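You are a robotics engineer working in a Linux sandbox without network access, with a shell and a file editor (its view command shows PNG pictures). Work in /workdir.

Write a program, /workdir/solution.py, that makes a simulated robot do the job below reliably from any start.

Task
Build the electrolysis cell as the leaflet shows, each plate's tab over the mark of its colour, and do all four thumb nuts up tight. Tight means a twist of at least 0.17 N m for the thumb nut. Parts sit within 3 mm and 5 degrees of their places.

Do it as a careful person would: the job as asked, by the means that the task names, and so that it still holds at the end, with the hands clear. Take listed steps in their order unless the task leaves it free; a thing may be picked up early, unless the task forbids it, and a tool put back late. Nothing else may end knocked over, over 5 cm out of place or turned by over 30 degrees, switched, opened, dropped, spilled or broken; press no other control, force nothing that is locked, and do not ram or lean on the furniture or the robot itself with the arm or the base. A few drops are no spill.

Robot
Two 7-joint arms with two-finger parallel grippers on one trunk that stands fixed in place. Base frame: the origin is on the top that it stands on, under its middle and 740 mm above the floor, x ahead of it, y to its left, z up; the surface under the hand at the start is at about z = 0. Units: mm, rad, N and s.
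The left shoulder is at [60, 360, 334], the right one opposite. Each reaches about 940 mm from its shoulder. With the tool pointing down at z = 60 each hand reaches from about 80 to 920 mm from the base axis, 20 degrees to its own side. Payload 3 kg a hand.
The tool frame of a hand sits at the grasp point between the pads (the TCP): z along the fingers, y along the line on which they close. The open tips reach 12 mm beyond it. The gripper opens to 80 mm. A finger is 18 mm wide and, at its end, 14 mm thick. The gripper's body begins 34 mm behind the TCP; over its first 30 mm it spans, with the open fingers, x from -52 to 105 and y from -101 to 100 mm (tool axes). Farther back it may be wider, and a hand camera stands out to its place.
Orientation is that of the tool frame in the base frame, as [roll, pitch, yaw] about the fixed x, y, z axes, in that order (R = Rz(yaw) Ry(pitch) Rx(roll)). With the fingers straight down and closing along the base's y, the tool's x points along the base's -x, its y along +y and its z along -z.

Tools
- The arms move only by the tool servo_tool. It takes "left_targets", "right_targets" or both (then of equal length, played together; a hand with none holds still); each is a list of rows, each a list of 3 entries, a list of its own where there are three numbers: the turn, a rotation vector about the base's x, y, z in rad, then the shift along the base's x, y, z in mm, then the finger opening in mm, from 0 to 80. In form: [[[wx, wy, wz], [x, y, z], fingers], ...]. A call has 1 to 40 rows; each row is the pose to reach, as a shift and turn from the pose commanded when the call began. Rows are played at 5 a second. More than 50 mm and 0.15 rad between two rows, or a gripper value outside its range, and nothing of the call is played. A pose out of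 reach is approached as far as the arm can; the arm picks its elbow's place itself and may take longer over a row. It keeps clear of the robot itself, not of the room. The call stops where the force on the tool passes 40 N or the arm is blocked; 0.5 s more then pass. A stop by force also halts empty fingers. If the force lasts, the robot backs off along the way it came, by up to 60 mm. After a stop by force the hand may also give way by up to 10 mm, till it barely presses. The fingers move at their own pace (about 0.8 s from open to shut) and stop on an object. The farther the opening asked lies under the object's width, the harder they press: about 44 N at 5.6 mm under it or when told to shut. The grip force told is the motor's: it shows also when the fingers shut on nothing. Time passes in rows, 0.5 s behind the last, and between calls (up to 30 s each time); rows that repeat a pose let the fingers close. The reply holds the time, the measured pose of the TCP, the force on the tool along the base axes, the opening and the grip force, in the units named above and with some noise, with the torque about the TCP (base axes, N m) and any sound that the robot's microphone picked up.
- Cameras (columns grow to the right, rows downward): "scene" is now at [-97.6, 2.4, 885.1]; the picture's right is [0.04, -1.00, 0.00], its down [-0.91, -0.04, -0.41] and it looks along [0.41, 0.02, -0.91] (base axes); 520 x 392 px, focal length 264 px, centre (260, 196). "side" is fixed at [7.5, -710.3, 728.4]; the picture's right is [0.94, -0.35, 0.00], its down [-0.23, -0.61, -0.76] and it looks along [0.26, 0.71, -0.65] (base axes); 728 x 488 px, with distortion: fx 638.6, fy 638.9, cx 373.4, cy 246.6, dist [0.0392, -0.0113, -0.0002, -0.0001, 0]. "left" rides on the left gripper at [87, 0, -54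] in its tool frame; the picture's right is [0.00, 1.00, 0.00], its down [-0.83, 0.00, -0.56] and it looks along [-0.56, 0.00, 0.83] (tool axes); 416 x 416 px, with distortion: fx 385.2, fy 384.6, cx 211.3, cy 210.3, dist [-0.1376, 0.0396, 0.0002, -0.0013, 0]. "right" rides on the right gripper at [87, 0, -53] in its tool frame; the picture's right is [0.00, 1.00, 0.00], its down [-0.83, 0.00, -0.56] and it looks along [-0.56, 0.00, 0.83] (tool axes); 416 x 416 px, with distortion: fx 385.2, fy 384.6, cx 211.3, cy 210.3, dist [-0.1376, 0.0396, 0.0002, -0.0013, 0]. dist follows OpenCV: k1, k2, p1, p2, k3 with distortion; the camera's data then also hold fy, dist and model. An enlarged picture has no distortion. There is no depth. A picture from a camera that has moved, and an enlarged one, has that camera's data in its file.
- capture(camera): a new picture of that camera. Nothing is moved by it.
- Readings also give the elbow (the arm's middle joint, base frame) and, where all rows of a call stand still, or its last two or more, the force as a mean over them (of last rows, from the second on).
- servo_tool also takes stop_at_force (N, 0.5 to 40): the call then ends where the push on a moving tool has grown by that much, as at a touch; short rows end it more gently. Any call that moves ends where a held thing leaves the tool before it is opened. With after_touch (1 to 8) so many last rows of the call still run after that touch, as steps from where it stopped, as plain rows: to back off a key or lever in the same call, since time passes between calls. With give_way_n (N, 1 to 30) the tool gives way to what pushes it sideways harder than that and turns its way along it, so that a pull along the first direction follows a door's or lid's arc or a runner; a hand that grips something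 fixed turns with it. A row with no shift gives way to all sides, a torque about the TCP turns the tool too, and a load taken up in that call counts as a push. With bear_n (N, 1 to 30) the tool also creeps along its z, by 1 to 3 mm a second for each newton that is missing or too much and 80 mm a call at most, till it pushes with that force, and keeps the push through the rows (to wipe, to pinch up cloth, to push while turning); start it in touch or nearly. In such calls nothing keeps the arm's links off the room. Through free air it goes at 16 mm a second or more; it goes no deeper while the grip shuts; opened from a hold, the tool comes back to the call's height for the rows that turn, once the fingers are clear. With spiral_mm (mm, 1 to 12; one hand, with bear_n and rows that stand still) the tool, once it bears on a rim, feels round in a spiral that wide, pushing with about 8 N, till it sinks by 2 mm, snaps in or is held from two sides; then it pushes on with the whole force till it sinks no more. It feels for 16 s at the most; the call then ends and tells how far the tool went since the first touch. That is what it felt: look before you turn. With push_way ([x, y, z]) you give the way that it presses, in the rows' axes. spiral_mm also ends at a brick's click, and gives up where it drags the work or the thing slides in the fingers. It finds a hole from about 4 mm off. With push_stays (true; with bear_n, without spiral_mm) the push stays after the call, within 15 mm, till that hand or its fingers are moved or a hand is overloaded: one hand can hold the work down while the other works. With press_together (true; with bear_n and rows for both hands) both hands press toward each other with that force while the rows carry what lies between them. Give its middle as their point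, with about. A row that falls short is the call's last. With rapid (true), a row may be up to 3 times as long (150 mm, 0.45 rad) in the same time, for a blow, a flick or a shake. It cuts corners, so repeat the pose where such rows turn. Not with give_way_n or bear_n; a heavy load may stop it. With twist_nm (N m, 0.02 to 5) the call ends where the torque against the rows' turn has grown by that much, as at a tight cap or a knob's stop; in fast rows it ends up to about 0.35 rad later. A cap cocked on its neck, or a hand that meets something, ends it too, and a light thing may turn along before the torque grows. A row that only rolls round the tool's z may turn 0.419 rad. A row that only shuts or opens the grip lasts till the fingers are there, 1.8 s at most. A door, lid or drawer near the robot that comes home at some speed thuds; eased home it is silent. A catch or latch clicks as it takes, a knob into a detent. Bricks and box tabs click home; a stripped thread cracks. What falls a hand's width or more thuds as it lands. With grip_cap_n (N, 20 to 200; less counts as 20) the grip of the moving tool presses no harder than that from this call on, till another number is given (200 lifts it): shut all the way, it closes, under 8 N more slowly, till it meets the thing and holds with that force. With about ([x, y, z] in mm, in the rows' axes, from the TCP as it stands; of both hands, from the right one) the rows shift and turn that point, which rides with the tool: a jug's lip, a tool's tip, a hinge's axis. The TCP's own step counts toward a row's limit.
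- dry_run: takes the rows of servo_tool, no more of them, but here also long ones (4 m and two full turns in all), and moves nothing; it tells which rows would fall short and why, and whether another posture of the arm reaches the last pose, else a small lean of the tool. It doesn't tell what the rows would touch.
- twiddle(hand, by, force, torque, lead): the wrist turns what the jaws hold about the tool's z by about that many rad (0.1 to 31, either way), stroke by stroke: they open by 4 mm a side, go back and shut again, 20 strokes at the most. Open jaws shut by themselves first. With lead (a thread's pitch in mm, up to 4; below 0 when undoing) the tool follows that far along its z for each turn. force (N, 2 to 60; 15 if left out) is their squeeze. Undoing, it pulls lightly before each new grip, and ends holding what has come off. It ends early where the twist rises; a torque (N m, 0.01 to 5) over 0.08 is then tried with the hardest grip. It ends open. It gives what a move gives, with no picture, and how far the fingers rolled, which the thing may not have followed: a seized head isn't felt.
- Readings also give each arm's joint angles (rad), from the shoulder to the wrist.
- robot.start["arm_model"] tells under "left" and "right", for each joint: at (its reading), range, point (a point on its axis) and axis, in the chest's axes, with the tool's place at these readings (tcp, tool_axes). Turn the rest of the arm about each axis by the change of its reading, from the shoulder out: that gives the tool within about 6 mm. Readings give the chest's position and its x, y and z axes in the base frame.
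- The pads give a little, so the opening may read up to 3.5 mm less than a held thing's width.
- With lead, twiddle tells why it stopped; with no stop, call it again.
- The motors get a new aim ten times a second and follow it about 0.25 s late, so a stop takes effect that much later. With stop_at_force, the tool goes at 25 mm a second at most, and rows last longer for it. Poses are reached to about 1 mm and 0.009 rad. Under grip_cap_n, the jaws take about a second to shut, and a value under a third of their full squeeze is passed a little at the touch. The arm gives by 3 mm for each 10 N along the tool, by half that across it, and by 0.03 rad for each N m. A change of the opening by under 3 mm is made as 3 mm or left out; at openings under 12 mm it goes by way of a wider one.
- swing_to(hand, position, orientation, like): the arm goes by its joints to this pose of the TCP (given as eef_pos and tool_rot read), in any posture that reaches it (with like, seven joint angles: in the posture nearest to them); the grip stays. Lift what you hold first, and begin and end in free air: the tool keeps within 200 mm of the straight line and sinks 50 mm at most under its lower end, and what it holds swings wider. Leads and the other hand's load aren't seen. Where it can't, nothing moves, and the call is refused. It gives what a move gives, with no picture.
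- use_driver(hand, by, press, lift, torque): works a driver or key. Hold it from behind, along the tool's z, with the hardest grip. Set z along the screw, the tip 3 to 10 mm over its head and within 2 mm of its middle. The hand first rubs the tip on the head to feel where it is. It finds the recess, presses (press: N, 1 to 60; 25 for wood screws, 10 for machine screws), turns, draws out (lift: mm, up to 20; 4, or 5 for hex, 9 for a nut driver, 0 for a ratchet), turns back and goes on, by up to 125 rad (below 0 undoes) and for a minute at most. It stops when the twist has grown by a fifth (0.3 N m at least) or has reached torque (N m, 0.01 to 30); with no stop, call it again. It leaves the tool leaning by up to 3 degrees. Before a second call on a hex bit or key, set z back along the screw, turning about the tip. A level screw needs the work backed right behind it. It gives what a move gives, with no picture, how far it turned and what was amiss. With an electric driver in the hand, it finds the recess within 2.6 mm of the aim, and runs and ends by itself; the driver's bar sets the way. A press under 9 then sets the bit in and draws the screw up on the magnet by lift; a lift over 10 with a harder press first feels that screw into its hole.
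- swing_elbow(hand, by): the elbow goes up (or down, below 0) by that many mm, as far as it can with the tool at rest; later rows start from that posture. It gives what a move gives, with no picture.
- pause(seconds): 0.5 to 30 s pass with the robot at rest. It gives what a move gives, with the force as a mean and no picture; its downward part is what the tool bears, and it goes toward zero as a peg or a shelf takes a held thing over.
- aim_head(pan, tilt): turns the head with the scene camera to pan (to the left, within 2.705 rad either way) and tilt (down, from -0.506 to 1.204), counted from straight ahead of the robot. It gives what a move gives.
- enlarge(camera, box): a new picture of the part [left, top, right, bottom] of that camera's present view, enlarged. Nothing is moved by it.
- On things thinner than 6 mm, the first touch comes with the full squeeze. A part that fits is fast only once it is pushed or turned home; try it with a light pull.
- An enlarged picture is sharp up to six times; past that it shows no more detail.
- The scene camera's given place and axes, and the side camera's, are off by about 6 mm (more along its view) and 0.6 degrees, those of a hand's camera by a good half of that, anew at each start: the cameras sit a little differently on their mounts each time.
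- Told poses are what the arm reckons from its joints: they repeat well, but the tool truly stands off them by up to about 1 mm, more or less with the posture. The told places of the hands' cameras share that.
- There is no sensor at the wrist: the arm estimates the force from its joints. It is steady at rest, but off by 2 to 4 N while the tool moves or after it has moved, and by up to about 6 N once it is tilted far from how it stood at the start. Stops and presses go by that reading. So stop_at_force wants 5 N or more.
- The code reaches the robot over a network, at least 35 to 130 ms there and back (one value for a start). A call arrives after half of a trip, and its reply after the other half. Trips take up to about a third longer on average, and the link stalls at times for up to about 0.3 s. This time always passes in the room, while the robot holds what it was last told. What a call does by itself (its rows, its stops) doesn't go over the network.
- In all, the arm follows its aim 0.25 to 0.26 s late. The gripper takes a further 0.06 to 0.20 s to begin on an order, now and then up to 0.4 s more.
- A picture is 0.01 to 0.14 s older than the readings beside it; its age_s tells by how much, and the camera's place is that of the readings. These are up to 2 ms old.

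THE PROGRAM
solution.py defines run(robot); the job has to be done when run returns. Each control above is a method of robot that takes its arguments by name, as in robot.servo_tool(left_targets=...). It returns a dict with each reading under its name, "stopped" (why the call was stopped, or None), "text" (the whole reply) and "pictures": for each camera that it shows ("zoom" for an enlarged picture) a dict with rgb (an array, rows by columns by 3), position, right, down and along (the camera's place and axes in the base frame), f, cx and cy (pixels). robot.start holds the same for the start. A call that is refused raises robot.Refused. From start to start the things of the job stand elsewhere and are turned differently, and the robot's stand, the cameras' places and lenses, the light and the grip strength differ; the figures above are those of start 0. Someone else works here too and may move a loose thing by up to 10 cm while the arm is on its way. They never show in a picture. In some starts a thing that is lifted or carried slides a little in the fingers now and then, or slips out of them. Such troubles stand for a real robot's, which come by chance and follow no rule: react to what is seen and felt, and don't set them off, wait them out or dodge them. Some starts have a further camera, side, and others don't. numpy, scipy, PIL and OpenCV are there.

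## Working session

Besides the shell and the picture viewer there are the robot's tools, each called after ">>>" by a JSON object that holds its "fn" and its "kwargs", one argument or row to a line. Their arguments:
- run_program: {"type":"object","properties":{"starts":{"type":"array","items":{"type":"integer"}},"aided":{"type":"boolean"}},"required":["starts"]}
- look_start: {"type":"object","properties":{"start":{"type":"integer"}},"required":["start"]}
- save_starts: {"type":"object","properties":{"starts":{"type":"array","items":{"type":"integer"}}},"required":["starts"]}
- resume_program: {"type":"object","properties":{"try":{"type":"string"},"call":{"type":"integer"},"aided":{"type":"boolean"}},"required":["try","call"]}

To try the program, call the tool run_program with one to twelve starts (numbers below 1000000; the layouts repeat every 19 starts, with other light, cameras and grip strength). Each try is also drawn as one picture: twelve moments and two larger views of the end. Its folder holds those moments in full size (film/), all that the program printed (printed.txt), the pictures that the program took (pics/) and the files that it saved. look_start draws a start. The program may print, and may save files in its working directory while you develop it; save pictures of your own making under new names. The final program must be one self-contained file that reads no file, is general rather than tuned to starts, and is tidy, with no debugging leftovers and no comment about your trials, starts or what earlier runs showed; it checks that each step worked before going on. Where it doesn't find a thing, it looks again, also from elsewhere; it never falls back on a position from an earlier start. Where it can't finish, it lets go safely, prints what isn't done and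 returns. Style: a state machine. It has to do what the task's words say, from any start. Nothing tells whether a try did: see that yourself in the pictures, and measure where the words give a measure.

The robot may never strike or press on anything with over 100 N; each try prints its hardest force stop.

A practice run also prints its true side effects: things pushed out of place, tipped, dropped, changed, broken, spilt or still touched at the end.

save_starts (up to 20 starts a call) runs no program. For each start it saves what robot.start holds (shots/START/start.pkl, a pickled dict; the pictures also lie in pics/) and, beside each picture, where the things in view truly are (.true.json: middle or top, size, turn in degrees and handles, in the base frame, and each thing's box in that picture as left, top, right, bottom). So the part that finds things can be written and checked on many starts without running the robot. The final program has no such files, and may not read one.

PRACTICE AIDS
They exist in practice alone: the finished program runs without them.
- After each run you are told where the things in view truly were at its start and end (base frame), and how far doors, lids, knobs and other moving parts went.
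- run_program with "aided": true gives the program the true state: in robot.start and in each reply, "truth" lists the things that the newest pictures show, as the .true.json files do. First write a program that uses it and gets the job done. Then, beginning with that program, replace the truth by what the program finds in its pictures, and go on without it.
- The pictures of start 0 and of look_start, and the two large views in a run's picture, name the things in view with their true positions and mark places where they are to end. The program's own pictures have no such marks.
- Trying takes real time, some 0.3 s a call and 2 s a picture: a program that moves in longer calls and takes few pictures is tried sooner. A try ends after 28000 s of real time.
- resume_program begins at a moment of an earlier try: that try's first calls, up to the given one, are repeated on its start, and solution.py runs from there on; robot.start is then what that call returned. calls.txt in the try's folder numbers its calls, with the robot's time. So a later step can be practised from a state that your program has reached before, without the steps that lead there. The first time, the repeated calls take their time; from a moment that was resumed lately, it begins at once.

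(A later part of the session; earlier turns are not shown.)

```bash
cd /workdir/dev; cat m5_plan.py
```

```text
# ---------------------------------------------------------------- planning grips

TIP = 12.0              # how far the fingertips reach beyond the TCP
TIP_GAP = 0.7           # what they keep free of a surface below them
LOW_LOOK, HOVER, HIGH_LOOK = 45.0, 25.0, 65.0
RELEASE = 8.0           # how far the fingers open to let a part go
DETOUR = 9.0            # the cost of setting a part down and taking it anew
DOWNWARD = np.array([0, 0, -1.0])
TABLE = box((-300, 1000), (-1000, 1000), (-50, 0))
PITCHES = (0, -0.2, 0.2, -0.35, 0.35, -0.47, 0.47, -0.6, 0.6)
PAD_HEIGHT = 19.0       # how far above the fingertips the pads still hold
DRAG, NUDGE = 60.0, 22.0
STROKE = 3.6            # the turn of the wrist on a nut, where there is room for it
NUT_HELD = DOWN @ pose((0, 0, -7))
NUT_UPRIGHT = -0.994    # a held nut's axis along the tool's z, at the least
CAMERA_PLACE, CAMERA_SIGHT = np.array([87, 0, -54]), np.array([-0.45, 0, 0.893])


def gripper(tool, closed, opened):
    """The room that the gripper takes, with a margin, while the fingers go between two openings."""
    boxes = [box((-27, 27), (-103, 103), (-100, -31.5)), box((-34, 34), (-103, 103), (-100, -55)),
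             box((-54, 0), (-24, 24), (-100, -43)), box((0, 80), (-10, 10), (-100, -55)),
             Box(pose(CAMERA_PLACE, (0, -0.59, 0)), np.full(3, 16.0))]
    for side in (-1, 1):
        for x, thickness, z in ((10.5, 15, (-7, TIP + TIP_GAP)), (12, 22, (-20, -7)), (12, 29, (-32, -20))):
            boxes.append(box((-x, x), (side * (closed / 2 - 1), side * (opened / 2 + thickness)), z))
    return [solid.at(tool) for solid in boxes]


def corners_of(boxes):
    return np.concatenate([solid.corners() for solid in boxes])


def first_hit(points, way, boxes):
    """How far the points can go along the way before one of them enters a box."""
    nearest = math.inf
    for solid in boxes:
        enter, leave = crossings(points, way, solid)
        nearest = enter[enter < leave].min(initial=nearest)
    return nearest


class Clutter:
    """The things around a place."""

    def __init__(self, boxes, place, radius=170.0):
        self.boxes = [TABLE] + [b for b in boxes if off_slab(np.asarray(place), b.pose, b.half) < radius]
        points = np.concatenate([np.zeros((0, 3))] + [b.wires() for b in self.boxes[1:]])
        self.points = points[np.linalg.norm((points - place)[:, :2], axis=1) < radius]

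    def leeway(self, boxes, way=DOWNWARD):
        """How far the boxes can go along the way; below 0 they have gone too far already."""
        return min(first_hit(corners_of(boxes), way, self.boxes), first_hit(self.points, -way, boxes))


@dataclass
class Step:
    """A part of the cell and its seats in the cell's frame, which differ only by the part's symmetry."""
    shape: Shape
    seats: list
    guide_top: float    # the top of the pins or rods that it goes on
    highest: float      # how far above its seat they guide it well enough to let it go


def assembly():
    """The steps of the leaflet."""
    steps, foot = [], STACK_FOOT
    for shape, yaws in ((GASKET, (0, 1)), (ANODE, (1,)), (MEMBRANE, (0, 1)), (CATHODE, (0,)),
                        (GASKET, (0, 1)), (BLOCK, (0, 1))):
        half = shape.boxes[0].half[2]
        steps.append(Step(shape, [flat(0, 0, foot + half, yaw * math.pi) for yaw in yaws], PIN_TOP, PIN_TOP - 5 - foot))
        foot += 2 * half
    for x in (ROD_X, -ROD_X):
        steps.append(Step(BAR, [flat(x, 0, foot + 4, yaw * math.pi / 2) for yaw in (1, -1)], ROD_TOP, 9))
    for x, y in RODS:
        steps.append(Step(NUT, [flat(x, y, foot + 15.5, yaw * math.pi / 6) for yaw in range(12)], ROD_TOP, 1))
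    return steps


def tidied(shape, T):
    """The same pose by the part's symmetry: face up, or for a nut with its y level."""
    if shape is NUT:
        return T @ flat(0, 0, 0, math.atan2(T[2, 1], T[2, 0]))
    return T @ DOWN if T[2, 2] < 0 else T


@dataclass
class Reach:
    """A pose of a hand's tool, the way in which the tool comes to it, and the posture above it."""
    hand: str
    tool: np.ndarray
    cost: float
    way: np.ndarray = field(default_factory=DOWNWARD.copy)
    width: float = 0.0      # of the part between the fingers
    opening: float = 0.0    # of the fingers around it
    on_floor: bool = False
    shift: np.ndarray = None    # the way along which shut fingers then move the part
    high: np.ndarray = None

    def back(self, distance):
        return moved(self.tool, -distance * self.way)

    def alike(self, other):
        return (other is not None and self.hand == other.hand and (self.shift is None) == (other.shift is None)
                and math.dist(self.tool[:3, 3], other.tool[:3, 3]) < 25
                and (self.tool[:3, :3] * other.tool[:3, :3]).sum() > 1 + 2 * math.cos(0.25))


class Planner:
    """Chooses how parts are taken, put on the cell and set down."""

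    def __init__(self, room, joints):
        self.room, self.joints = room, joints
        self.failed, self.outlooks = [], []     # what not to try again in the same way

    def cheapest(self, options, distance, extra=None, like=None):
        """The option that costs least with its posture, of those that the tool can draw back from.

        Options like an earlier plan are favoured, and those like a failed one are shunned.
        """
        for option in options:
            option.cost += 2.5 * sum(option.alike(other) for other in self.failed) - 1.5 * option.alike(like)
        best = None
        for option in sorted(options, key=lambda entry: entry.cost):
            limit = best.cost - 0.1 if best else math.inf
            if option.cost >= limit:
                break
            q, cost = self.room.posture(option.hand, option.tool, self.joints(option.hand))
            cost += option.cost
            if extra and cost < limit:
                cost += extra(option, q)
            if cost >= limit:
                continue
            low = self.room.glide(option.hand, q, option.back(distance))
            high = None if low is None else self.room.above(option.hand, low, HIGH_LOOK)
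            if high is not None:
                best = replace(option, cost=cost, high=high)
        return best

    def lookout(self, point, distance):
        """A hand's pose for a look at the point from that far, or None."""
        choices = []
        for hand, yaw, lean in itertools.product(HANDS, np.arange(12) * math.tau / 12, (0, -0.3, 0.3)):
            tool = flat(0, 0, 0, yaw) @ DOWN @ pose(turn=(0, lean, 0))
            tool[:3, 3] = point - tool[:3, :3] @ (CAMERA_PLACE + distance * CAMERA_SIGHT)
            q, cost = self.room.posture(hand, tool, self.joints(hand), travelling=True)
            if q is not None and not hidden(carry(tool, CAMERA_PLACE), point[None], LEAFLET.bulk(self.room.leaflet))[0]:
                again = sum(apart(tool, seen)[0] < 100 and apart(tool, seen)[1] < 1.2 for seen in self.outlooks)
                choices.append(Reach(hand, tool, cost + abs(lean + 0.15) + 3 * again, high=q))
        best = min(choices, key=lambda choice: choice.cost, default=None)
        self.outlooks += [best.tool] if best else []
        return best

    def circuit(self, hand, stations):
        """Postures for looks at the cell from these stations, turned to the side that suits the arm best."""
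        rounds = [[self.room.posture(hand, flat(*self.room.cell[:3, 3], n * math.tau / 8) @ station @ DOWN, None, True)
                   for station in stations] for n in range(8)]
        best = min(rounds, key=lambda stops: sum(min(cost, 20) for _, cost in stops))
        return [q for q, _ in best if q is not None]

    def placing(self, step, hand, held, width, clutter, like=None):
        """How the hand, with the part at held in its frame, puts it on the cell; None if it can't."""
        if held[2, 2] > (NUT_UPRIGHT if step.shape is NUT else -0.85):
            return None
        if step.shape is NUT:
            held = pose(held[:3, 3]) @ DOWN
        options = []
        for seat in step.seats:
            tool = self.room.cell @ seat @ inverse(held)
            lift = max(0, -clutter.leeway(gripper(tool, width, width + RELEASE)))
            if lift <= step.highest:
                options.append(Reach(hand, moved(tool, (0, 0, lift)), 0.04 * lift, width=width))
        return self.cheapest(options, HOVER, self.turning_cost if step.shape is NUT else None, like)

    def turning_cost(self, option, q):
        forth = self.room.roll_range(option.hand, q)[1]
        return math.inf if forth < 1.2 else 0.8 * max(0, STROKE - forth)

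    def turning(self, step, like=None):
        """How a hand best takes a nut that is on its rod, to turn it on."""
        options = [Reach(hand, self.room.cell @ seat @ inverse(NUT_HELD), 0.0) for seat in step.seats for hand in HANDS]
        return self.cheapest(options, HOVER, self.turning_cost, like)

    def grips(self, shape, T, clutter):
        """The grips with which the fingers can close on the part at T."""
        for hold in shape.holds:
            solid = hold.solid.at(T)
            along, closing = solid.pose[:3, :2].T
            if abs(closing[2]) > (0.25 if shape is NUT else 0.75):
                continue
            lines = [closing]
            if abs(closing[2]) > 0.03 and shape is not NUT:
                lines.append(closing * (1, 1, 0) / math.hypot(*closing[:2]))
            wires = solid.wires()
            for line, sign in itertools.product(lines, (1, -1)):
                side = np.cross(sign * line, DOWNWARD) / math.hypot(*line[:2])
                plumb = np.c_[side, sign * line, np.cross(side, sign * line)]
                up = T[:3, 2] @ plumb
                square = np.clip(math.atan2(-up[0], -up[2]), -0.8, 0.8)
                for pitch, offset in itertools.product([p for p in PITCHES if abs(p - square) > 0.05] + [square], hold.offsets):
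                    tool = pose(solid.pose[:3, 3] + offset * along)
                    tool[:3, :3] = plumb @ pose(turn=(0, pitch, 0))[:3, :3]
                    askew = math.acos(np.clip(-tool[:3, 2] @ T[:3, 2], -1, 1)) + math.acos(min(1, line @ closing))
                    cost = hold.cost + 0.04 * abs(offset) + tilt_of(tool) + 3 * askew
                    yield from self.closing_on(wires, hold.bite, Reach("", tool, cost, way=plumb[:, 2]), clutter)

    @staticmethod
    def closing_on(wires, bite, grip, clutter):
        """Centres the tool on a hold and lowers it as far as is good or the clutter lets it."""
        points = carry(inverse(grip.tool), wires)
        points = points[abs(points[:, 0]) < 8]
        low, high = points[:, 1].min(), points[:, 1].max()
        tops = [points[abs(points[:, 1] - y) < 0.9, 2].min() for y in (low, high)]
        bite = min(bite, max(4, bite - abs(tops[0] - tops[1]) / 2))
        tool = grip.tool @ pose((0, (low + high) / 2, max(tops) + bite - TIP))
        for play in (5, 2.5):
            opening = high - low + 2 * play
            short = max(0, -clutter.leeway(gripper(tool, high - low, opening), grip.way))
            if 1.5 < bite - short < PAD_HEIGHT - abs(tops[0] - tops[1]) and opening < 79:
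                cost = grip.cost + 0.15 * min(short, 8) + 1.5 / (bite - short) + 0.3 * (5 - play)
                yield replace(grip, tool=moved(tool, -short * grip.way), cost=cost, width=high - low,
                              opening=opening, on_floor=bite - short < 4)
            if not short:
                break

    def picking(self, step, T, boxes, cell_clutter, like=None):
        """The best grip on the part at T, with an eye to putting it on the cell; None if there is none."""
        onward = {}

        def placing_cost(option, q):
            held = inverse(option.tool) @ T
            if step.shape is NUT and held[2, 2] < NUT_UPRIGHT:
                held = NUT_HELD
            key = (option.hand, *np.round(held[:3, 3] / 4), *np.round(held[:3, :3].ravel() * 12))
            if key not in onward:
                placing = self.placing(step, option.hand, held, option.width, cell_clutter)
                onward[key] = min(placing.cost, DETOUR - 1) if placing else DETOUR
            return onward[key]

        grips = self.grips(step.shape, T, Clutter(boxes, T[:3, 3]))
        return self.cheapest([replace(grip, hand=hand) for grip in grips for hand in HANDS], LOW_LOOK, placing_cost, like)

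    def sliding(self, options, clutter, like):
        """The best of the options for moving a part with shut fingers, of those that have a clear way."""
        def blocked(option, q):
            end = moved(option.tool, option.shift)
            leeway = min(clutter.leeway(gripper(tool, 2, 2)) for tool in (option.tool, end))
            return 0 if leeway > -2 and self.room.glide(option.hand, q, end) is not None else math.inf

        return self.cheapest([replace(option, hand=hand) for option in options for hand in HANDS], LOW_LOOK, blocked, like)

    def righting(self, shape, T, boxes, like=None):
        """How to push a leaning sheet by its low side until it tips level on what it leans on, or None."""
        half, clutter = shape.boxes[0].half, Clutter(boxes, T[:3, 3])
        if half[1] < 20 or abs(T[2, 1]) < 0.2:
            return None
        uphill = np.sign(T[2, 1])
        yaw = math.atan2(uphill * T[1, 1], uphill * T[0, 1])
        way, options = flat(0, 0, 0, yaw)[:3, 0], []
        for push, offset, turn in itertools.product((NUDGE, 0.6 * NUDGE), (0, -12, 12), (0, math.pi)):
            if clutter.leeway(shape.bulk(flat(*(T[:3, 3] + push * way + (0, 0, 14)), yaw_of(T)))) > 0:
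                side = carry(T, (offset, -uphill * half[1], -half[2]))
                tool = flat(*(side - 17 * way + (0, 0, TIP + TIP_GAP)), yaw + turn) @ DOWN
                options.append(Reach("", tool, 0.05 * abs(offset) + 0.2 * (NUDGE - push), on_floor=True,
                                     shift=(push + 7) * way))
        return self.sliding(options, clutter, like)

    def dragging(self, step, T, boxes, cell_clutter, like=None):
        """How to press on a part and drag it to where it can be gripped, or None."""
        shape, clutter = step.shape, Clutter(boxes, T[:3, 3], 220)
        half = abs(corners_of(shape.boxes[:1])).max(0)
        shifts = [flat(0, 0, 0, n * math.tau / 12)[:3, 0] * DRAG for n in range(12)]
        shifts.sort(key=lambda shift: np.linalg.norm(T[:3, 3] + shift - TABLE_MIDDLE))
        points = carry(T, [(x * half[0], y * half[1], half[2]) for x in (0, -0.7, 0.7) for y in (0, -0.6, 0.6)])
        for shift in shifts:
            if min(clutter.leeway(shape.bulk(moved(T, share * shift))) for share in (0.3, 0.6, 1)) < -2.5:
                continue
            lying = flat(*(T[:3, 3] + shift), yaw_of(T))
            lying = moved(lying, clutter.leeway(shape.bulk(lying)) * DOWNWARD)
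            options = [Reach("", flat(*point, n * math.tau / 12) @ DOWN @ pose((0, 0, -TIP)),
                             0.03 * np.linalg.norm(point - T[:3, 3]), shift=shift) for point in points for n in range(12)]
            option = self.picking(step, lying, boxes, cell_clutter) and self.sliding(options, clutter, like)
            if option:
                return option
        return None

    @staticmethod
    def release_pose(shape, held, width):
        """The tool's pose over a flat top at the origin that lets the part go as level and low as can be."""
        up = (DOWN @ held)[:3, 2]
        lean, axis = math.acos(np.clip(up[2], -1, 1)), np.array([up[1], -up[0], 0]) / (math.hypot(*up[:2]) + 1e-9)
        choices = []
        for angle in np.minimum(lean, np.arange(7) * 0.15):
            tool = pose(turn=angle * axis) @ DOWN
            tool = moved(tool, -(tool @ held)[:3, 3])
            part, fingers = (corners_of(boxes)[:, 2].min()
                             for boxes in (shape.bulk(tool @ held), gripper(tool, width, width + RELEASE)))
            fall = max(0, part - fingers)
            choices.append((0.1 * fall + (fall / 14) ** 4 - 3 * angle, moved(tool, (0, 0, fall - part))))
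        return min(choices, key=lambda choice: choice[0])[1]

    def setting_down(self, step, hand, held, width, boxes, cell_clutter):
        """How to lay the held part on a free spot where it is easy to take, and how it will lie there."""
        shape = step.shape
        release = self.release_pose(shape, held, width)
        outline = corners_of(shape.boxes)
        half = abs(outline).max(0)
        level = flat(0, 0, half[2], yaw_of(release @ held))
        footprint = box((-half[0] - 12, half[0] + 12), (-half[1] - 24, half[1] + 24), (-half[2], half[2]))
        spots = grid((400, 0, 0), (210, 560), 35)
        here = tool_poses(hand, self.joints(hand))[0, :3, 3]
        spots = spots[np.argsort(np.linalg.norm(spots - here, axis=1) + np.linalg.norm(spots - TABLE_MIDDLE, axis=1))]
        for spot in spots:
            clutter, options = Clutter(boxes, spot), []
            for yaw in np.arange(8) * math.tau / 8:
                place = flat(*spot, yaw)
                room_taken = footprint.at(place @ level)
                floor = -clutter.leeway([room_taken])
                even = all(first_hit(corner[None], DOWNWARD, clutter.boxes) + floor < 0.5
                           for corner in room_taken.corners()[::2]) and floor < 6
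                tool = moved(place @ release, (0, 0, floor))
                if even and clutter.leeway(gripper(tool, width, width + RELEASE)) > -0.5:
                    options.append(Reach(hand, tool, 0.0, width=width))
            option = self.cheapest(options, LOW_LOOK)
            if option:
                lying = option.tool @ inverse(release) @ level
                again = self.picking(step, lying, boxes, cell_clutter)
                if again and again.cost < DETOUR:
                    return option, lying
        raise Trouble(f"there is no free spot to set the {shape.name} down")
```

```bash
cd /workdir/dev; cat m6_world.py; cat x2.py; cat dbg.py
```

```text
# ---------------------------------------------------------------- what is where

HEAD_TILT = 1.13
TABLE_AREA = ((370, 0), (350, 600))     # middle and reach
ROBOT_FEET = (((0, 0), 75), ((60, 360), 100), ((60, -360), 100))    # middles and radii
CALIBRATION_VIEWS = [flat(25, 0, 185, -1.2), flat(25, 0, 185, 1.2), flat(85, 15, 185, 0), flat(15, -15, 125, 0)]


class Eyes:
    """Takes views with the head's camera and with those of the hands."""

    def __init__(self, arms):
        self.arms = arms
        self.cameras = {name: Camera() for name in ("scene", *HANDS)}
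        self.seats = {hand: inverse(arms.tool(hand)) @ told_pose(arms.reading["pictures"][hand]) for hand in HANDS}

    def look(self, hand):
        self.arms.call("pause", seconds=0.5)
        picture = self.arms.call("capture", camera=hand)["pictures"][hand]
        tool, gap = self.arms.tool(hand), self.arms.width(hand) / 2
        fingers = [box((-12, 12), (side * (gap - 2), side * (gap + 32)), (-34, 14)).at(tool) for side in (-1, 1)]
        return View(self.cameras[hand], [picture], fingers, told=tool @ self.seats[hand])

    def overview(self, pan):
        """The table and the leaflet from the head, pieced together from enlarged pictures."""
        self.arms.park()
        self.arms.call("aim_head", pan=pan, tilt=HEAD_TILT)
        whole = self.arms.call("capture", camera="scene")["pictures"]["scene"]
        tiles = []
        for xs, ys in itertools.product(((-20, 330), (330, 760)), ((-600, -200), (-200, 200), (200, 600))):
            top = LEAFLET_HEIGHT if xs[0] > 0 and sum(ys) == 0 else 0
            seen = carry(inverse(told_pose(whole)), box(xs, ys, (0, top)).corners())
            pixels = seen[:, :2] / seen[:, 2:] * whole["f"] + (whole["cx"], whole["cy"])
            frame = np.r_[np.maximum(pixels.min(0) - 2, 0), np.minimum(pixels.max(0) + 2, whole["rgb"].shape[1::-1])]
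            tiles.append(self.arms.call("enlarge", camera="scene", box=[int(n) for n in frame])["pictures"]["zoom"])
        return View(self.cameras["scene"], tiles, focal=950)


@dataclass(eq=False)
class Thing:
    shape: Shape
    pose: np.ndarray = None     # None while it is not known
    seen_close: bool = False
    missed_grips: int = 0

    @property
    def place(self):
        return self.pose[:3, 3]


class CellLost(Trouble):
    """A hand's camera does not show the cell where it was."""


def convincing(shape):
    """The least score with which a hand's view shows such a thing."""
    return 0.33 if shape is BLOCK else 0.42


def sliding_along(eye, T, rise):
    """T raised by that much along the line of sight from the eye."""
    sight = eye - T[:3, 3]
    return moved(T, sight * rise / sight[2])


def standing(eye, T):
    """The pose T, seen from the eye, of a thing that stands on the table."""
    return flat(*sliding_along(eye, T, -T[2, 3])[:3, 3], yaw_of(T))


def bulk_of(things):
    return [solid for thing in things if thing.pose is not None for solid in thing.shape.bulk(thing.pose)]


def outside(points, circles):
    """Which points lie, seen from above, in none of the circles."""
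    free = np.ones(np.shape(points)[:-1], bool)
    for middle, radius in circles:
        free &= np.linalg.norm(points[..., :2] - middle[:2], axis=-1) > radius
    return free


def table_places(height, step):
    places = grid((*TABLE_AREA[0], height), TABLE_AREA[1], step)
    return places[outside(places, ROBOT_FEET)]


class World:
    """Where the things are, as far as the views have shown it."""

    def __init__(self, room):
        self.room = room
        self.leaflet, self.trays = Thing(LEAFLET), [Thing(SHEET_TRAY), Thing(BAR_TRAY)]
        self.loose = [Thing(step.shape) for step in assembly()]
        self.built = []     # shapes and their seats
        self.mirages = []   # things from the head's views that a closer look did not bear out

    def known(self, without=None):
        return [thing for thing in self.loose if thing.pose is not None and thing is not without]

    def unknown(self, shape):
        return [thing for thing in self.loose if thing.pose is None and thing.shape is shape]

    def forget(self, part):
        if part.pose is not None and not part.seen_close:
            self.mirages.append(replace(part))
        part.pose, part.seen_close = None, False

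    def built_things(self):
        return [Thing(shape, self.room.cell @ seat) for shape, seat in self.built]

    def cell_boxes(self):
        """The cell as far as it is built, and the leaflet."""
        return (bulk_of([Thing(CELL, self.room.cell)] + self.built_things())
                + [solid.grown(3) for solid in bulk_of([self.leaflet])])

    def boxes(self, without=None):
        return self.cell_boxes() + bulk_of(self.trays + self.known(without))

    def cell_clutter(self):
        return Clutter(self.cell_boxes(), self.room.cell[:3, 3])

    # -- from the head

    def find_cell(self, view):
        """Finds the leaflet and the cell's base."""
        if self.leaflet.pose is None:
            T, score = search(LEAFLET, view, grid((520, 0, 0), (130, 250), 6), 2, 0.2)[0]
            if score < 0.4:
                raise Trouble("the leaflet is not to be seen")
            self.leaflet.pose = self.room.leaflet = standing(view.eye, T)
        shape = CELL.with_parts(self.built, (BAR, NUT))
        T, score = search(shape, view.without(bulk_of([self.leaflet])), table_places(0, 7), 3)[0]
        if score < 0.3:
            raise Trouble("the cell's base is not to be seen")
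        self.room.cell = standing(view.eye, T)

    def survey(self, view):
        """Finds the trays and parts whose places are not known."""
        view = view.without(bulk_of([self.leaflet]))
        for tray in self.trays:
            if tray.pose is None:
                T, score = search(tray.shape, view, table_places(0, 7), 2, 0.2)[0]
                tray.pose = standing(view.eye, T) if score > 0.3 else None
        for shape in (GASKET, ANODE, MEMBRANE, CATHODE, BAR, NUT, BLOCK):
            missing = self.unknown(shape)
            if missing:
                taken = self.rivals(shape) + [thing for thing in self.mirages if thing.shape is shape]
                if shape is BLOCK:
                    taken += [Thing(CELL, self.room.cell)] + [t for t in self.known() if t.shape not in (BAR, NUT)]
                found = self.candidates(shape, view, table_places(12, 5 if shape in (BAR, NUT) else 7), len(missing), taken)
                for part, (T, score) in zip(missing, found):
                    if score > 0.3:
                        part.pose = self.rested(part, T, view.eye, 25)

    def rivals(self, shape, without=None):
        """The other things of this shape that lie in plain sight."""
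        built = self.built_things() if shape in (BAR, NUT) else []
        return [thing for thing in self.known(without) + built if thing.shape is shape]

    @staticmethod
    def candidates(shape, view, places, count, taken):
        """The likeliest poses among the places for things of this shape, apart from the taken ones."""
        circles = [(thing.place, 18 if shape is NUT else 25) for thing in taken] + list(ROBOT_FEET)
        places = places[outside(places, circles) & view.shows(places)]
        found = search(shape, view, places, count + 2) if len(places) else []
        return [(T, score) for T, score in found if outside(T[:3, 3], circles)]

    def rested(self, part, T, eye, doubt):
        """The pose T, moved along the line of sight to where the part lies on something."""
        shape, T = part.shape, tidied(part.shape, T)
        if T[2, 2] > 0.9985:
            T = flat(*T[:3, 3], yaw_of(T))
        floors = [thing.shape.boxes[0].at(thing.pose) for thing in self.trays + [Thing(CELL, self.room.cell)]
                  if thing.pose is not None]
        gaps = [Clutter(boxes, T[:3, 3]).leeway(shape.bulk(T)) for boxes in (floors, self.boxes(part))]
        gap = gaps[0] if gaps[0] < 0 else min(gaps, key=abs)
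        return sliding_along(eye, T, -gap) if gap < doubt and (abs(gap) < doubt or gaps[0] < 0) else T

    # -- from a hand

    def hunt(self, shape, view, point):
        """Looks around the point, also on the cell, for a part of this shape whose place is not known."""
        part, rivals = self.unknown(shape)[0], self.rivals(shape)
        levels = [grid((*point[:2], 10), 150, 5)]
        if math.dist(point[:2], self.room.cell[:2, 3]) < 150:
            levels += [grid(self.room.cell[:3, 3] + (0, 0, height), 70, 4) for height in (35, 55, 75)]
        masked = view.without([solid.grown(1) for solid in bulk_of(rivals)])
        found = [entry for places in levels for entry in self.candidates(shape, masked, places, 1, rivals)]
        T, score = max(found, key=lambda entry: entry[1], default=(None, 0))
        if score >= convincing(shape):
            part.pose, part.seen_close = self.rested(part, T, view.eye, 6), True

    def sight(self, part, view, reach, spread, heights=None):
        """Looks for the part within reach of where it is thought to be; tells whether it is there."""
        rivals = [thing for thing in self.rivals(part.shape, part) if math.dist(thing.place, part.place) > 20]
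        masked = view.without([solid.grown(1) for solid in bulk_of(rivals)]) if reach > 30 else view
        T, score = locate(part.shape, [masked], part.pose, reach, spread, heights)
        if score < convincing(part.shape) or any(math.dist(thing.place, T[:3, 3]) < 10 for thing in rivals):
            return False
        part.pose, part.seen_close = self.rested(part, T, view.eye, 3.5), True
        return True

    def sight_around(self, part, view):
        """Looks for the part at its place and then around it, and takes in its neighbours as well."""
        if not (self.sight(part, view, 24, 0.35) or self.sight(part, view, 120, math.pi, (5, 20))):
            return False
        for thing in self.known(part):
            if math.dist(thing.place, part.place) < 130 and view.shows(thing.place[None])[0] and not thing.seen_close:
                self.sight(thing, view, 15, 0.2)
        for fixture in self.trays + [self.leaflet]:
            if fixture.pose is not None and min(off_slab(part.place, b.pose, b.half) for b in bulk_of([fixture])) < 70:
                self.refit_fixture(fixture, view)
        part.pose = self.rested(part, part.pose, view.eye, 3.5)
        return True

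    def refit_fixture(self, fixture, view):
        steps = (0,) if fixture.seen_close else (-6, -3, 0, 3, 6)
        starts = [fixture.pose @ pose((x, y, 0)) for x in steps for y in steps]
        T, score = best_fit(fixture.shape, starts, [view], (4, 4, 0.1, 0.001, 0.001, 0.01), 3, bulk_of(self.known()))
        if score > 0.4:
            fixture.pose, fixture.seen_close = T, True
            self.room.leaflet = self.leaflet.pose

    def sight_cell(self, view, blocks=()):
        """Measures the cell's pose; blocks hide parts of it. The bars have play, so they only guide the fit."""
        whole = CELL.with_parts(self.built, (BAR, NUT))
        outline, before = whole.without_colours(), self.room.cell
        starts = [before @ pose((x, y, 0)) for x in (-4, 0, 4) for y in (-4, 0, 4)]
        T, score = best_fit(outline, starts, [view], LEVEL, 3, blocks)
        if score < (0.33 if apart(T, before)[0] < 1.5 else 0.45):
            rough, _ = locate(whole, [view.without(blocks[:1])], before, 110, 0.8)
            T, score = fit(outline, standing(view.eye, rough), [view], LEVEL, 3, blocks)
            if score < 0.5:
                raise CellLost("the cell is not where it was")
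        exact = CELL.with_parts(self.built, (NUT,)).without_colours()
        T, _ = fit(exact, T, [view], (0.7, 0.7, 0.1, 0.001, 0.001, 0.015), 1.0, blocks)
        self.room.cell = flat(*T[:2, 3], 0, yaw_of(T))

    def sight_on_guides(self, shape, seat, view):
        """The pose of a part that is on the pins or rods over this seat, or None if none shows there."""
        starts = [self.room.cell @ seat @ pose((0, 0, z)) for z in (0, 3, 6, 10, 15, 22)]
        slack = (0.3, 0.3, 5, 0.02, 0.02, 0.02) if shape is NUT else (0.7, 0.7, 5, 0.1, 0.1, 0.02)
        T, score = best_fit(shape.without_colours() if shape is BLOCK else shape, starts, [view], slack, 2.5)
        return T if score > 0.48 else None
def run(robot):
    room=Room(); A=Arms(robot,room); _J['truth']=[]; _J['state']='x'
    room.leaflet=flat(534.7,-30.8,0,0); room.cell=flat(362.5,-12.1,0,math.radians(9)); P=Planner(room,A.joints)
    steps=assembly()[8:]
    def tr(p):
        A.call('capture',camera=h)
        t=min([t for t in _J['truth'] if t['name']=='thumb nut'],key=lambda t:math.dist(t['centre'][:2],p[:2]))
        c=[t for t in _J['truth'] if t['name']=='cell base']
        return t['centre'],t['yaw'],t['foot_top_z'],c and (c[0]['centre'][:2],c[0]['yaw'])
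    def still():
        r=A.call('pause',seconds=0.5); return r[h+'_moment'][2],r[h+'_wrist_force']
    def roll(a,dz=0,n=None,**o):
        n=n or math.ceil(abs(a)/0.4); goal=moved(A.aim[h]@pose(turn=(0,0,a)),(0,0,dz))
        return A.play(h,[[[0,0,-a*k/n],[0,0,dz*k/n],A.opening[h]] for k in range(1,n+1)],goal,**o)
    try:
        step=steps[3]; R=P.cheapest([Reach('left',room.cell@s@inverse(NUT_HELD),0.) for s in step.seats],HOVER,P.turning_cost); h='left'
        A.travel(h,R.high); A.fingers(h,34); G=moved(R.tool,(0,0,5.5)); A.move(h,moved(G,(0,0,25))); A.move(h,G,step=5); A.settle(h,G,.3); p=G[:3,3]
        _log('T',tr(p))
        for k in range(5):
            A.fingers(h,0,grip_cap_n=20); _log('  shut',still())
            s=roll(3.2,-0.5,twist_nm=0.2); _log('  turned',still(),tr(p))
            A.fingers(h,32); _log('  open',still()); G=moved(G,(0,0,-.5)); roll(-3.2); A.settle(h,G,.3)
            if s: break
        for k in range(5):
            m0=still()[0]; A.fingers(h,0,grip_cap_n=200); _log('  shut',m0,still(),A.reading[h+'_gripper_force'])
            for j in range(8):
                roll(.4,-.06,n=2); m=still(); _log('   S',m,tr(p))
                if abs(m[0]-m0)>.33: break
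            A.fingers(h,32); _log('  open',still()); 
            if abs(m[0]-m0)>.33: break
            G=moved(G,(0,0,-.5)); A.move(h,G@pose(turn=(0,0,1.6))); A.settle(h,G,.3)
    except Exception: _log(traceback.format_exc())


import pickle, time, traceback
_F = open('log.txt', 'w'); _VIEWS = []; _J = {}; _N = [0]
np.set_printoptions(precision=1, suppress=True, linewidth=200)
def _log(*a): print(*a, file=_F, flush=True)
_NAMES = {'cell gasket':GASKET,'anode plate':ANODE,'cathode plate':CATHODE,'membrane frame':MEMBRANE,'top cell block':BLOCK,'clamp bar':BAR,'thumb nut':NUT,'cell base':CELL,'leaflet':LEAFLET}
def _tpose(t):
    T=flat(*t['centre'],math.radians(t['yaw'])); n=t['name']
    if 'anode' in n: T=T@flat(12,0,0,math.pi)
    if 'cathode' in n: T=T@flat(-12,0,0,0)
    if 'bar' in n: T=T@flat(0,0,0,math.pi/2)
    if 'base' in n: T[2,3]=0
    if n=='leaflet': T=T@flat(0,-96.5,-133,math.pi/2)
    return T
def _ps(T): return 'None' if T is None else '(%.1f %.1f %.1f y%.0f t%.0f)' % (*T[:3,3], math.degrees(yaw_of(T)), math.degrees(math.acos(np.clip(T[2,2],-1,1))))
def _vs(shape, T):
    ts = [t for t in _J.get('truth', []) if getattr(_NAMES.get(t['name']),'name',0)==shape.name]
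    if not ts or T is None: return ''
    t = min(ts, key=lambda t: math.dist(_tpose(t)[:3,3], T[:3,3]))
    return ' err%s tt%s' % (T[:3,3]-_tpose(t)[:3,3], t['tilt'])
_call = Arms.call
def _logged(self, control, **a):
    _N[0] += 1
    try: r = _call(self, control, **a)
    except Trouble as e: _log('  #%d' % _N[0], control, 'REFUSED', str(e)[:200]); raise
    if r.get('truth'): _J['truth'] = r['truth']
    h = a.get('hand') or ('left' if 'left_targets' in a else 'right' if 'right_targets' in a else None)
    if h:
        ex = [l[:100] for l in r['text'].split('\n') if l and not l.startswith(('left','right','chest','head','clock','truth','stop'))]
        o = {k:v for k,v in a.items() if k not in ('hand','left_targets','right_targets','position','orientation','like')}
        T = self.tool(h)
        _log('  #%d' % _N[0], r['clock'], control[:5], h[0], o or '', T[:3,3], 'y%.0f t%.0f' % (math.degrees(yaw_of(T)), math.degrees(tilt_of(T))), 'w', r[h+'_gripper_width'], 'F', r[h+'_wrist_force'], 'Mz', r[h+'_moment'][2], (r['stopped'] or '')[:70], ex or '')
    return r
Arms.call = _logged
_look = Eyes.look
def _looked(self, hand):
    v = _look(self, hand); j = _J['job']
    _VIEWS.append(dict(n=_N[0], hand=hand, rgb=np.uint8(np.clip(v.rgb,0,255)), told=v.told, mount=v.camera.mount, focal=v.focal, centre=v.centre, known=np.packbits(v.known), grain=v.grain, tool=self.arms.tool(hand), width=self.arms.width(hand), truth=_J.get('truth'), state=_J['state'], cell=j.room.cell, held=j.held, part=j.part and (j.part.shape.name, j.part.pose), built=[(s.name,T) for s,T in j.world.built], loose=[(t.shape.name,t.pose) for t in j.world.loose], fixtures=[(t.shape.name,t.pose) for t in j.world.trays+[j.world.leaflet]]))
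    _log('  look', len(_VIEWS)-1, hand[0])
    return v
Eyes.look = _looked
def _wrapfit(name):
    f = globals()[name]
    def g(shape, *a, **k):
        _J['depth'] = _J.get('depth', 0) + 1
        try: out = f(shape, *a, **k)
        finally: _J['depth'] -= 1
        if not _J['depth']:
            for T, s in (out if name == 'search' else [out]): _log('   ', name, shape.name, _ps(T), '%.2f' % s, _vs(shape, T))
        return out
    globals()[name] = g
for _n in ('search', 'locate', 'best_fit', 'fit'): _wrapfit(_n)
def _wrapstate(name):
    f = getattr(Job, name)
    def g(self):
        _J['state'] = name; t0 = time.process_time()
        _log(name.upper(), self.todo[0].shape.name if self.todo else '', 12-len(self.todo))
        try: out = f(self)
        except Trouble as e: _log('TROUBLE', name, e); raise
        r = self.reach
        if name in ('choose','approach','carry','align') and r: _log('   plan', r.hand, _ps(r.tool), 'c%.1f w%.1f o%.0f' % (r.cost, r.width, r.opening), 'floor'*int(r.on_floor), '' if r.shift is None else r.shift, 'part', self.part and _ps(self.part.pose), 'held', _ps(self.held), 'cpu%.0f' % (time.process_time()-t0))
        return out
    setattr(Job, name, g)
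for _s in State:
    if hasattr(Job, _s.name.lower()): _wrapstate(_s.name.lower())
_print = print
def print(*a, **k):
    if k or a[0].startswith(('Not done', 'The cell')): _print(*a, **k)
    else: _J.setdefault('tr', []).append(a[0][:45])
_route = Room.route
def _routed(self, hand, start, goal, other, barred=()):
    try: return _route(self, hand, start, goal, other, barred)
    except Trouble: _log('   NOROUTE', hand, np.round(start,2).tolist(), np.round(goal,2).tolist(), np.round(other,2).tolist()); raise
Room.route = _routed
def run(robot):
    job = _J['job'] = Job(robot); _J['truth'] = robot.start.get('truth', [])
    try: job.run()
    except Exception: _log(traceback.format_exc()); raise
    finally: _log('END', job.arms.reading['clock'], _J.get('tr')); pickle.dump(_VIEWS, open('views.pkl', 'wb'))
```

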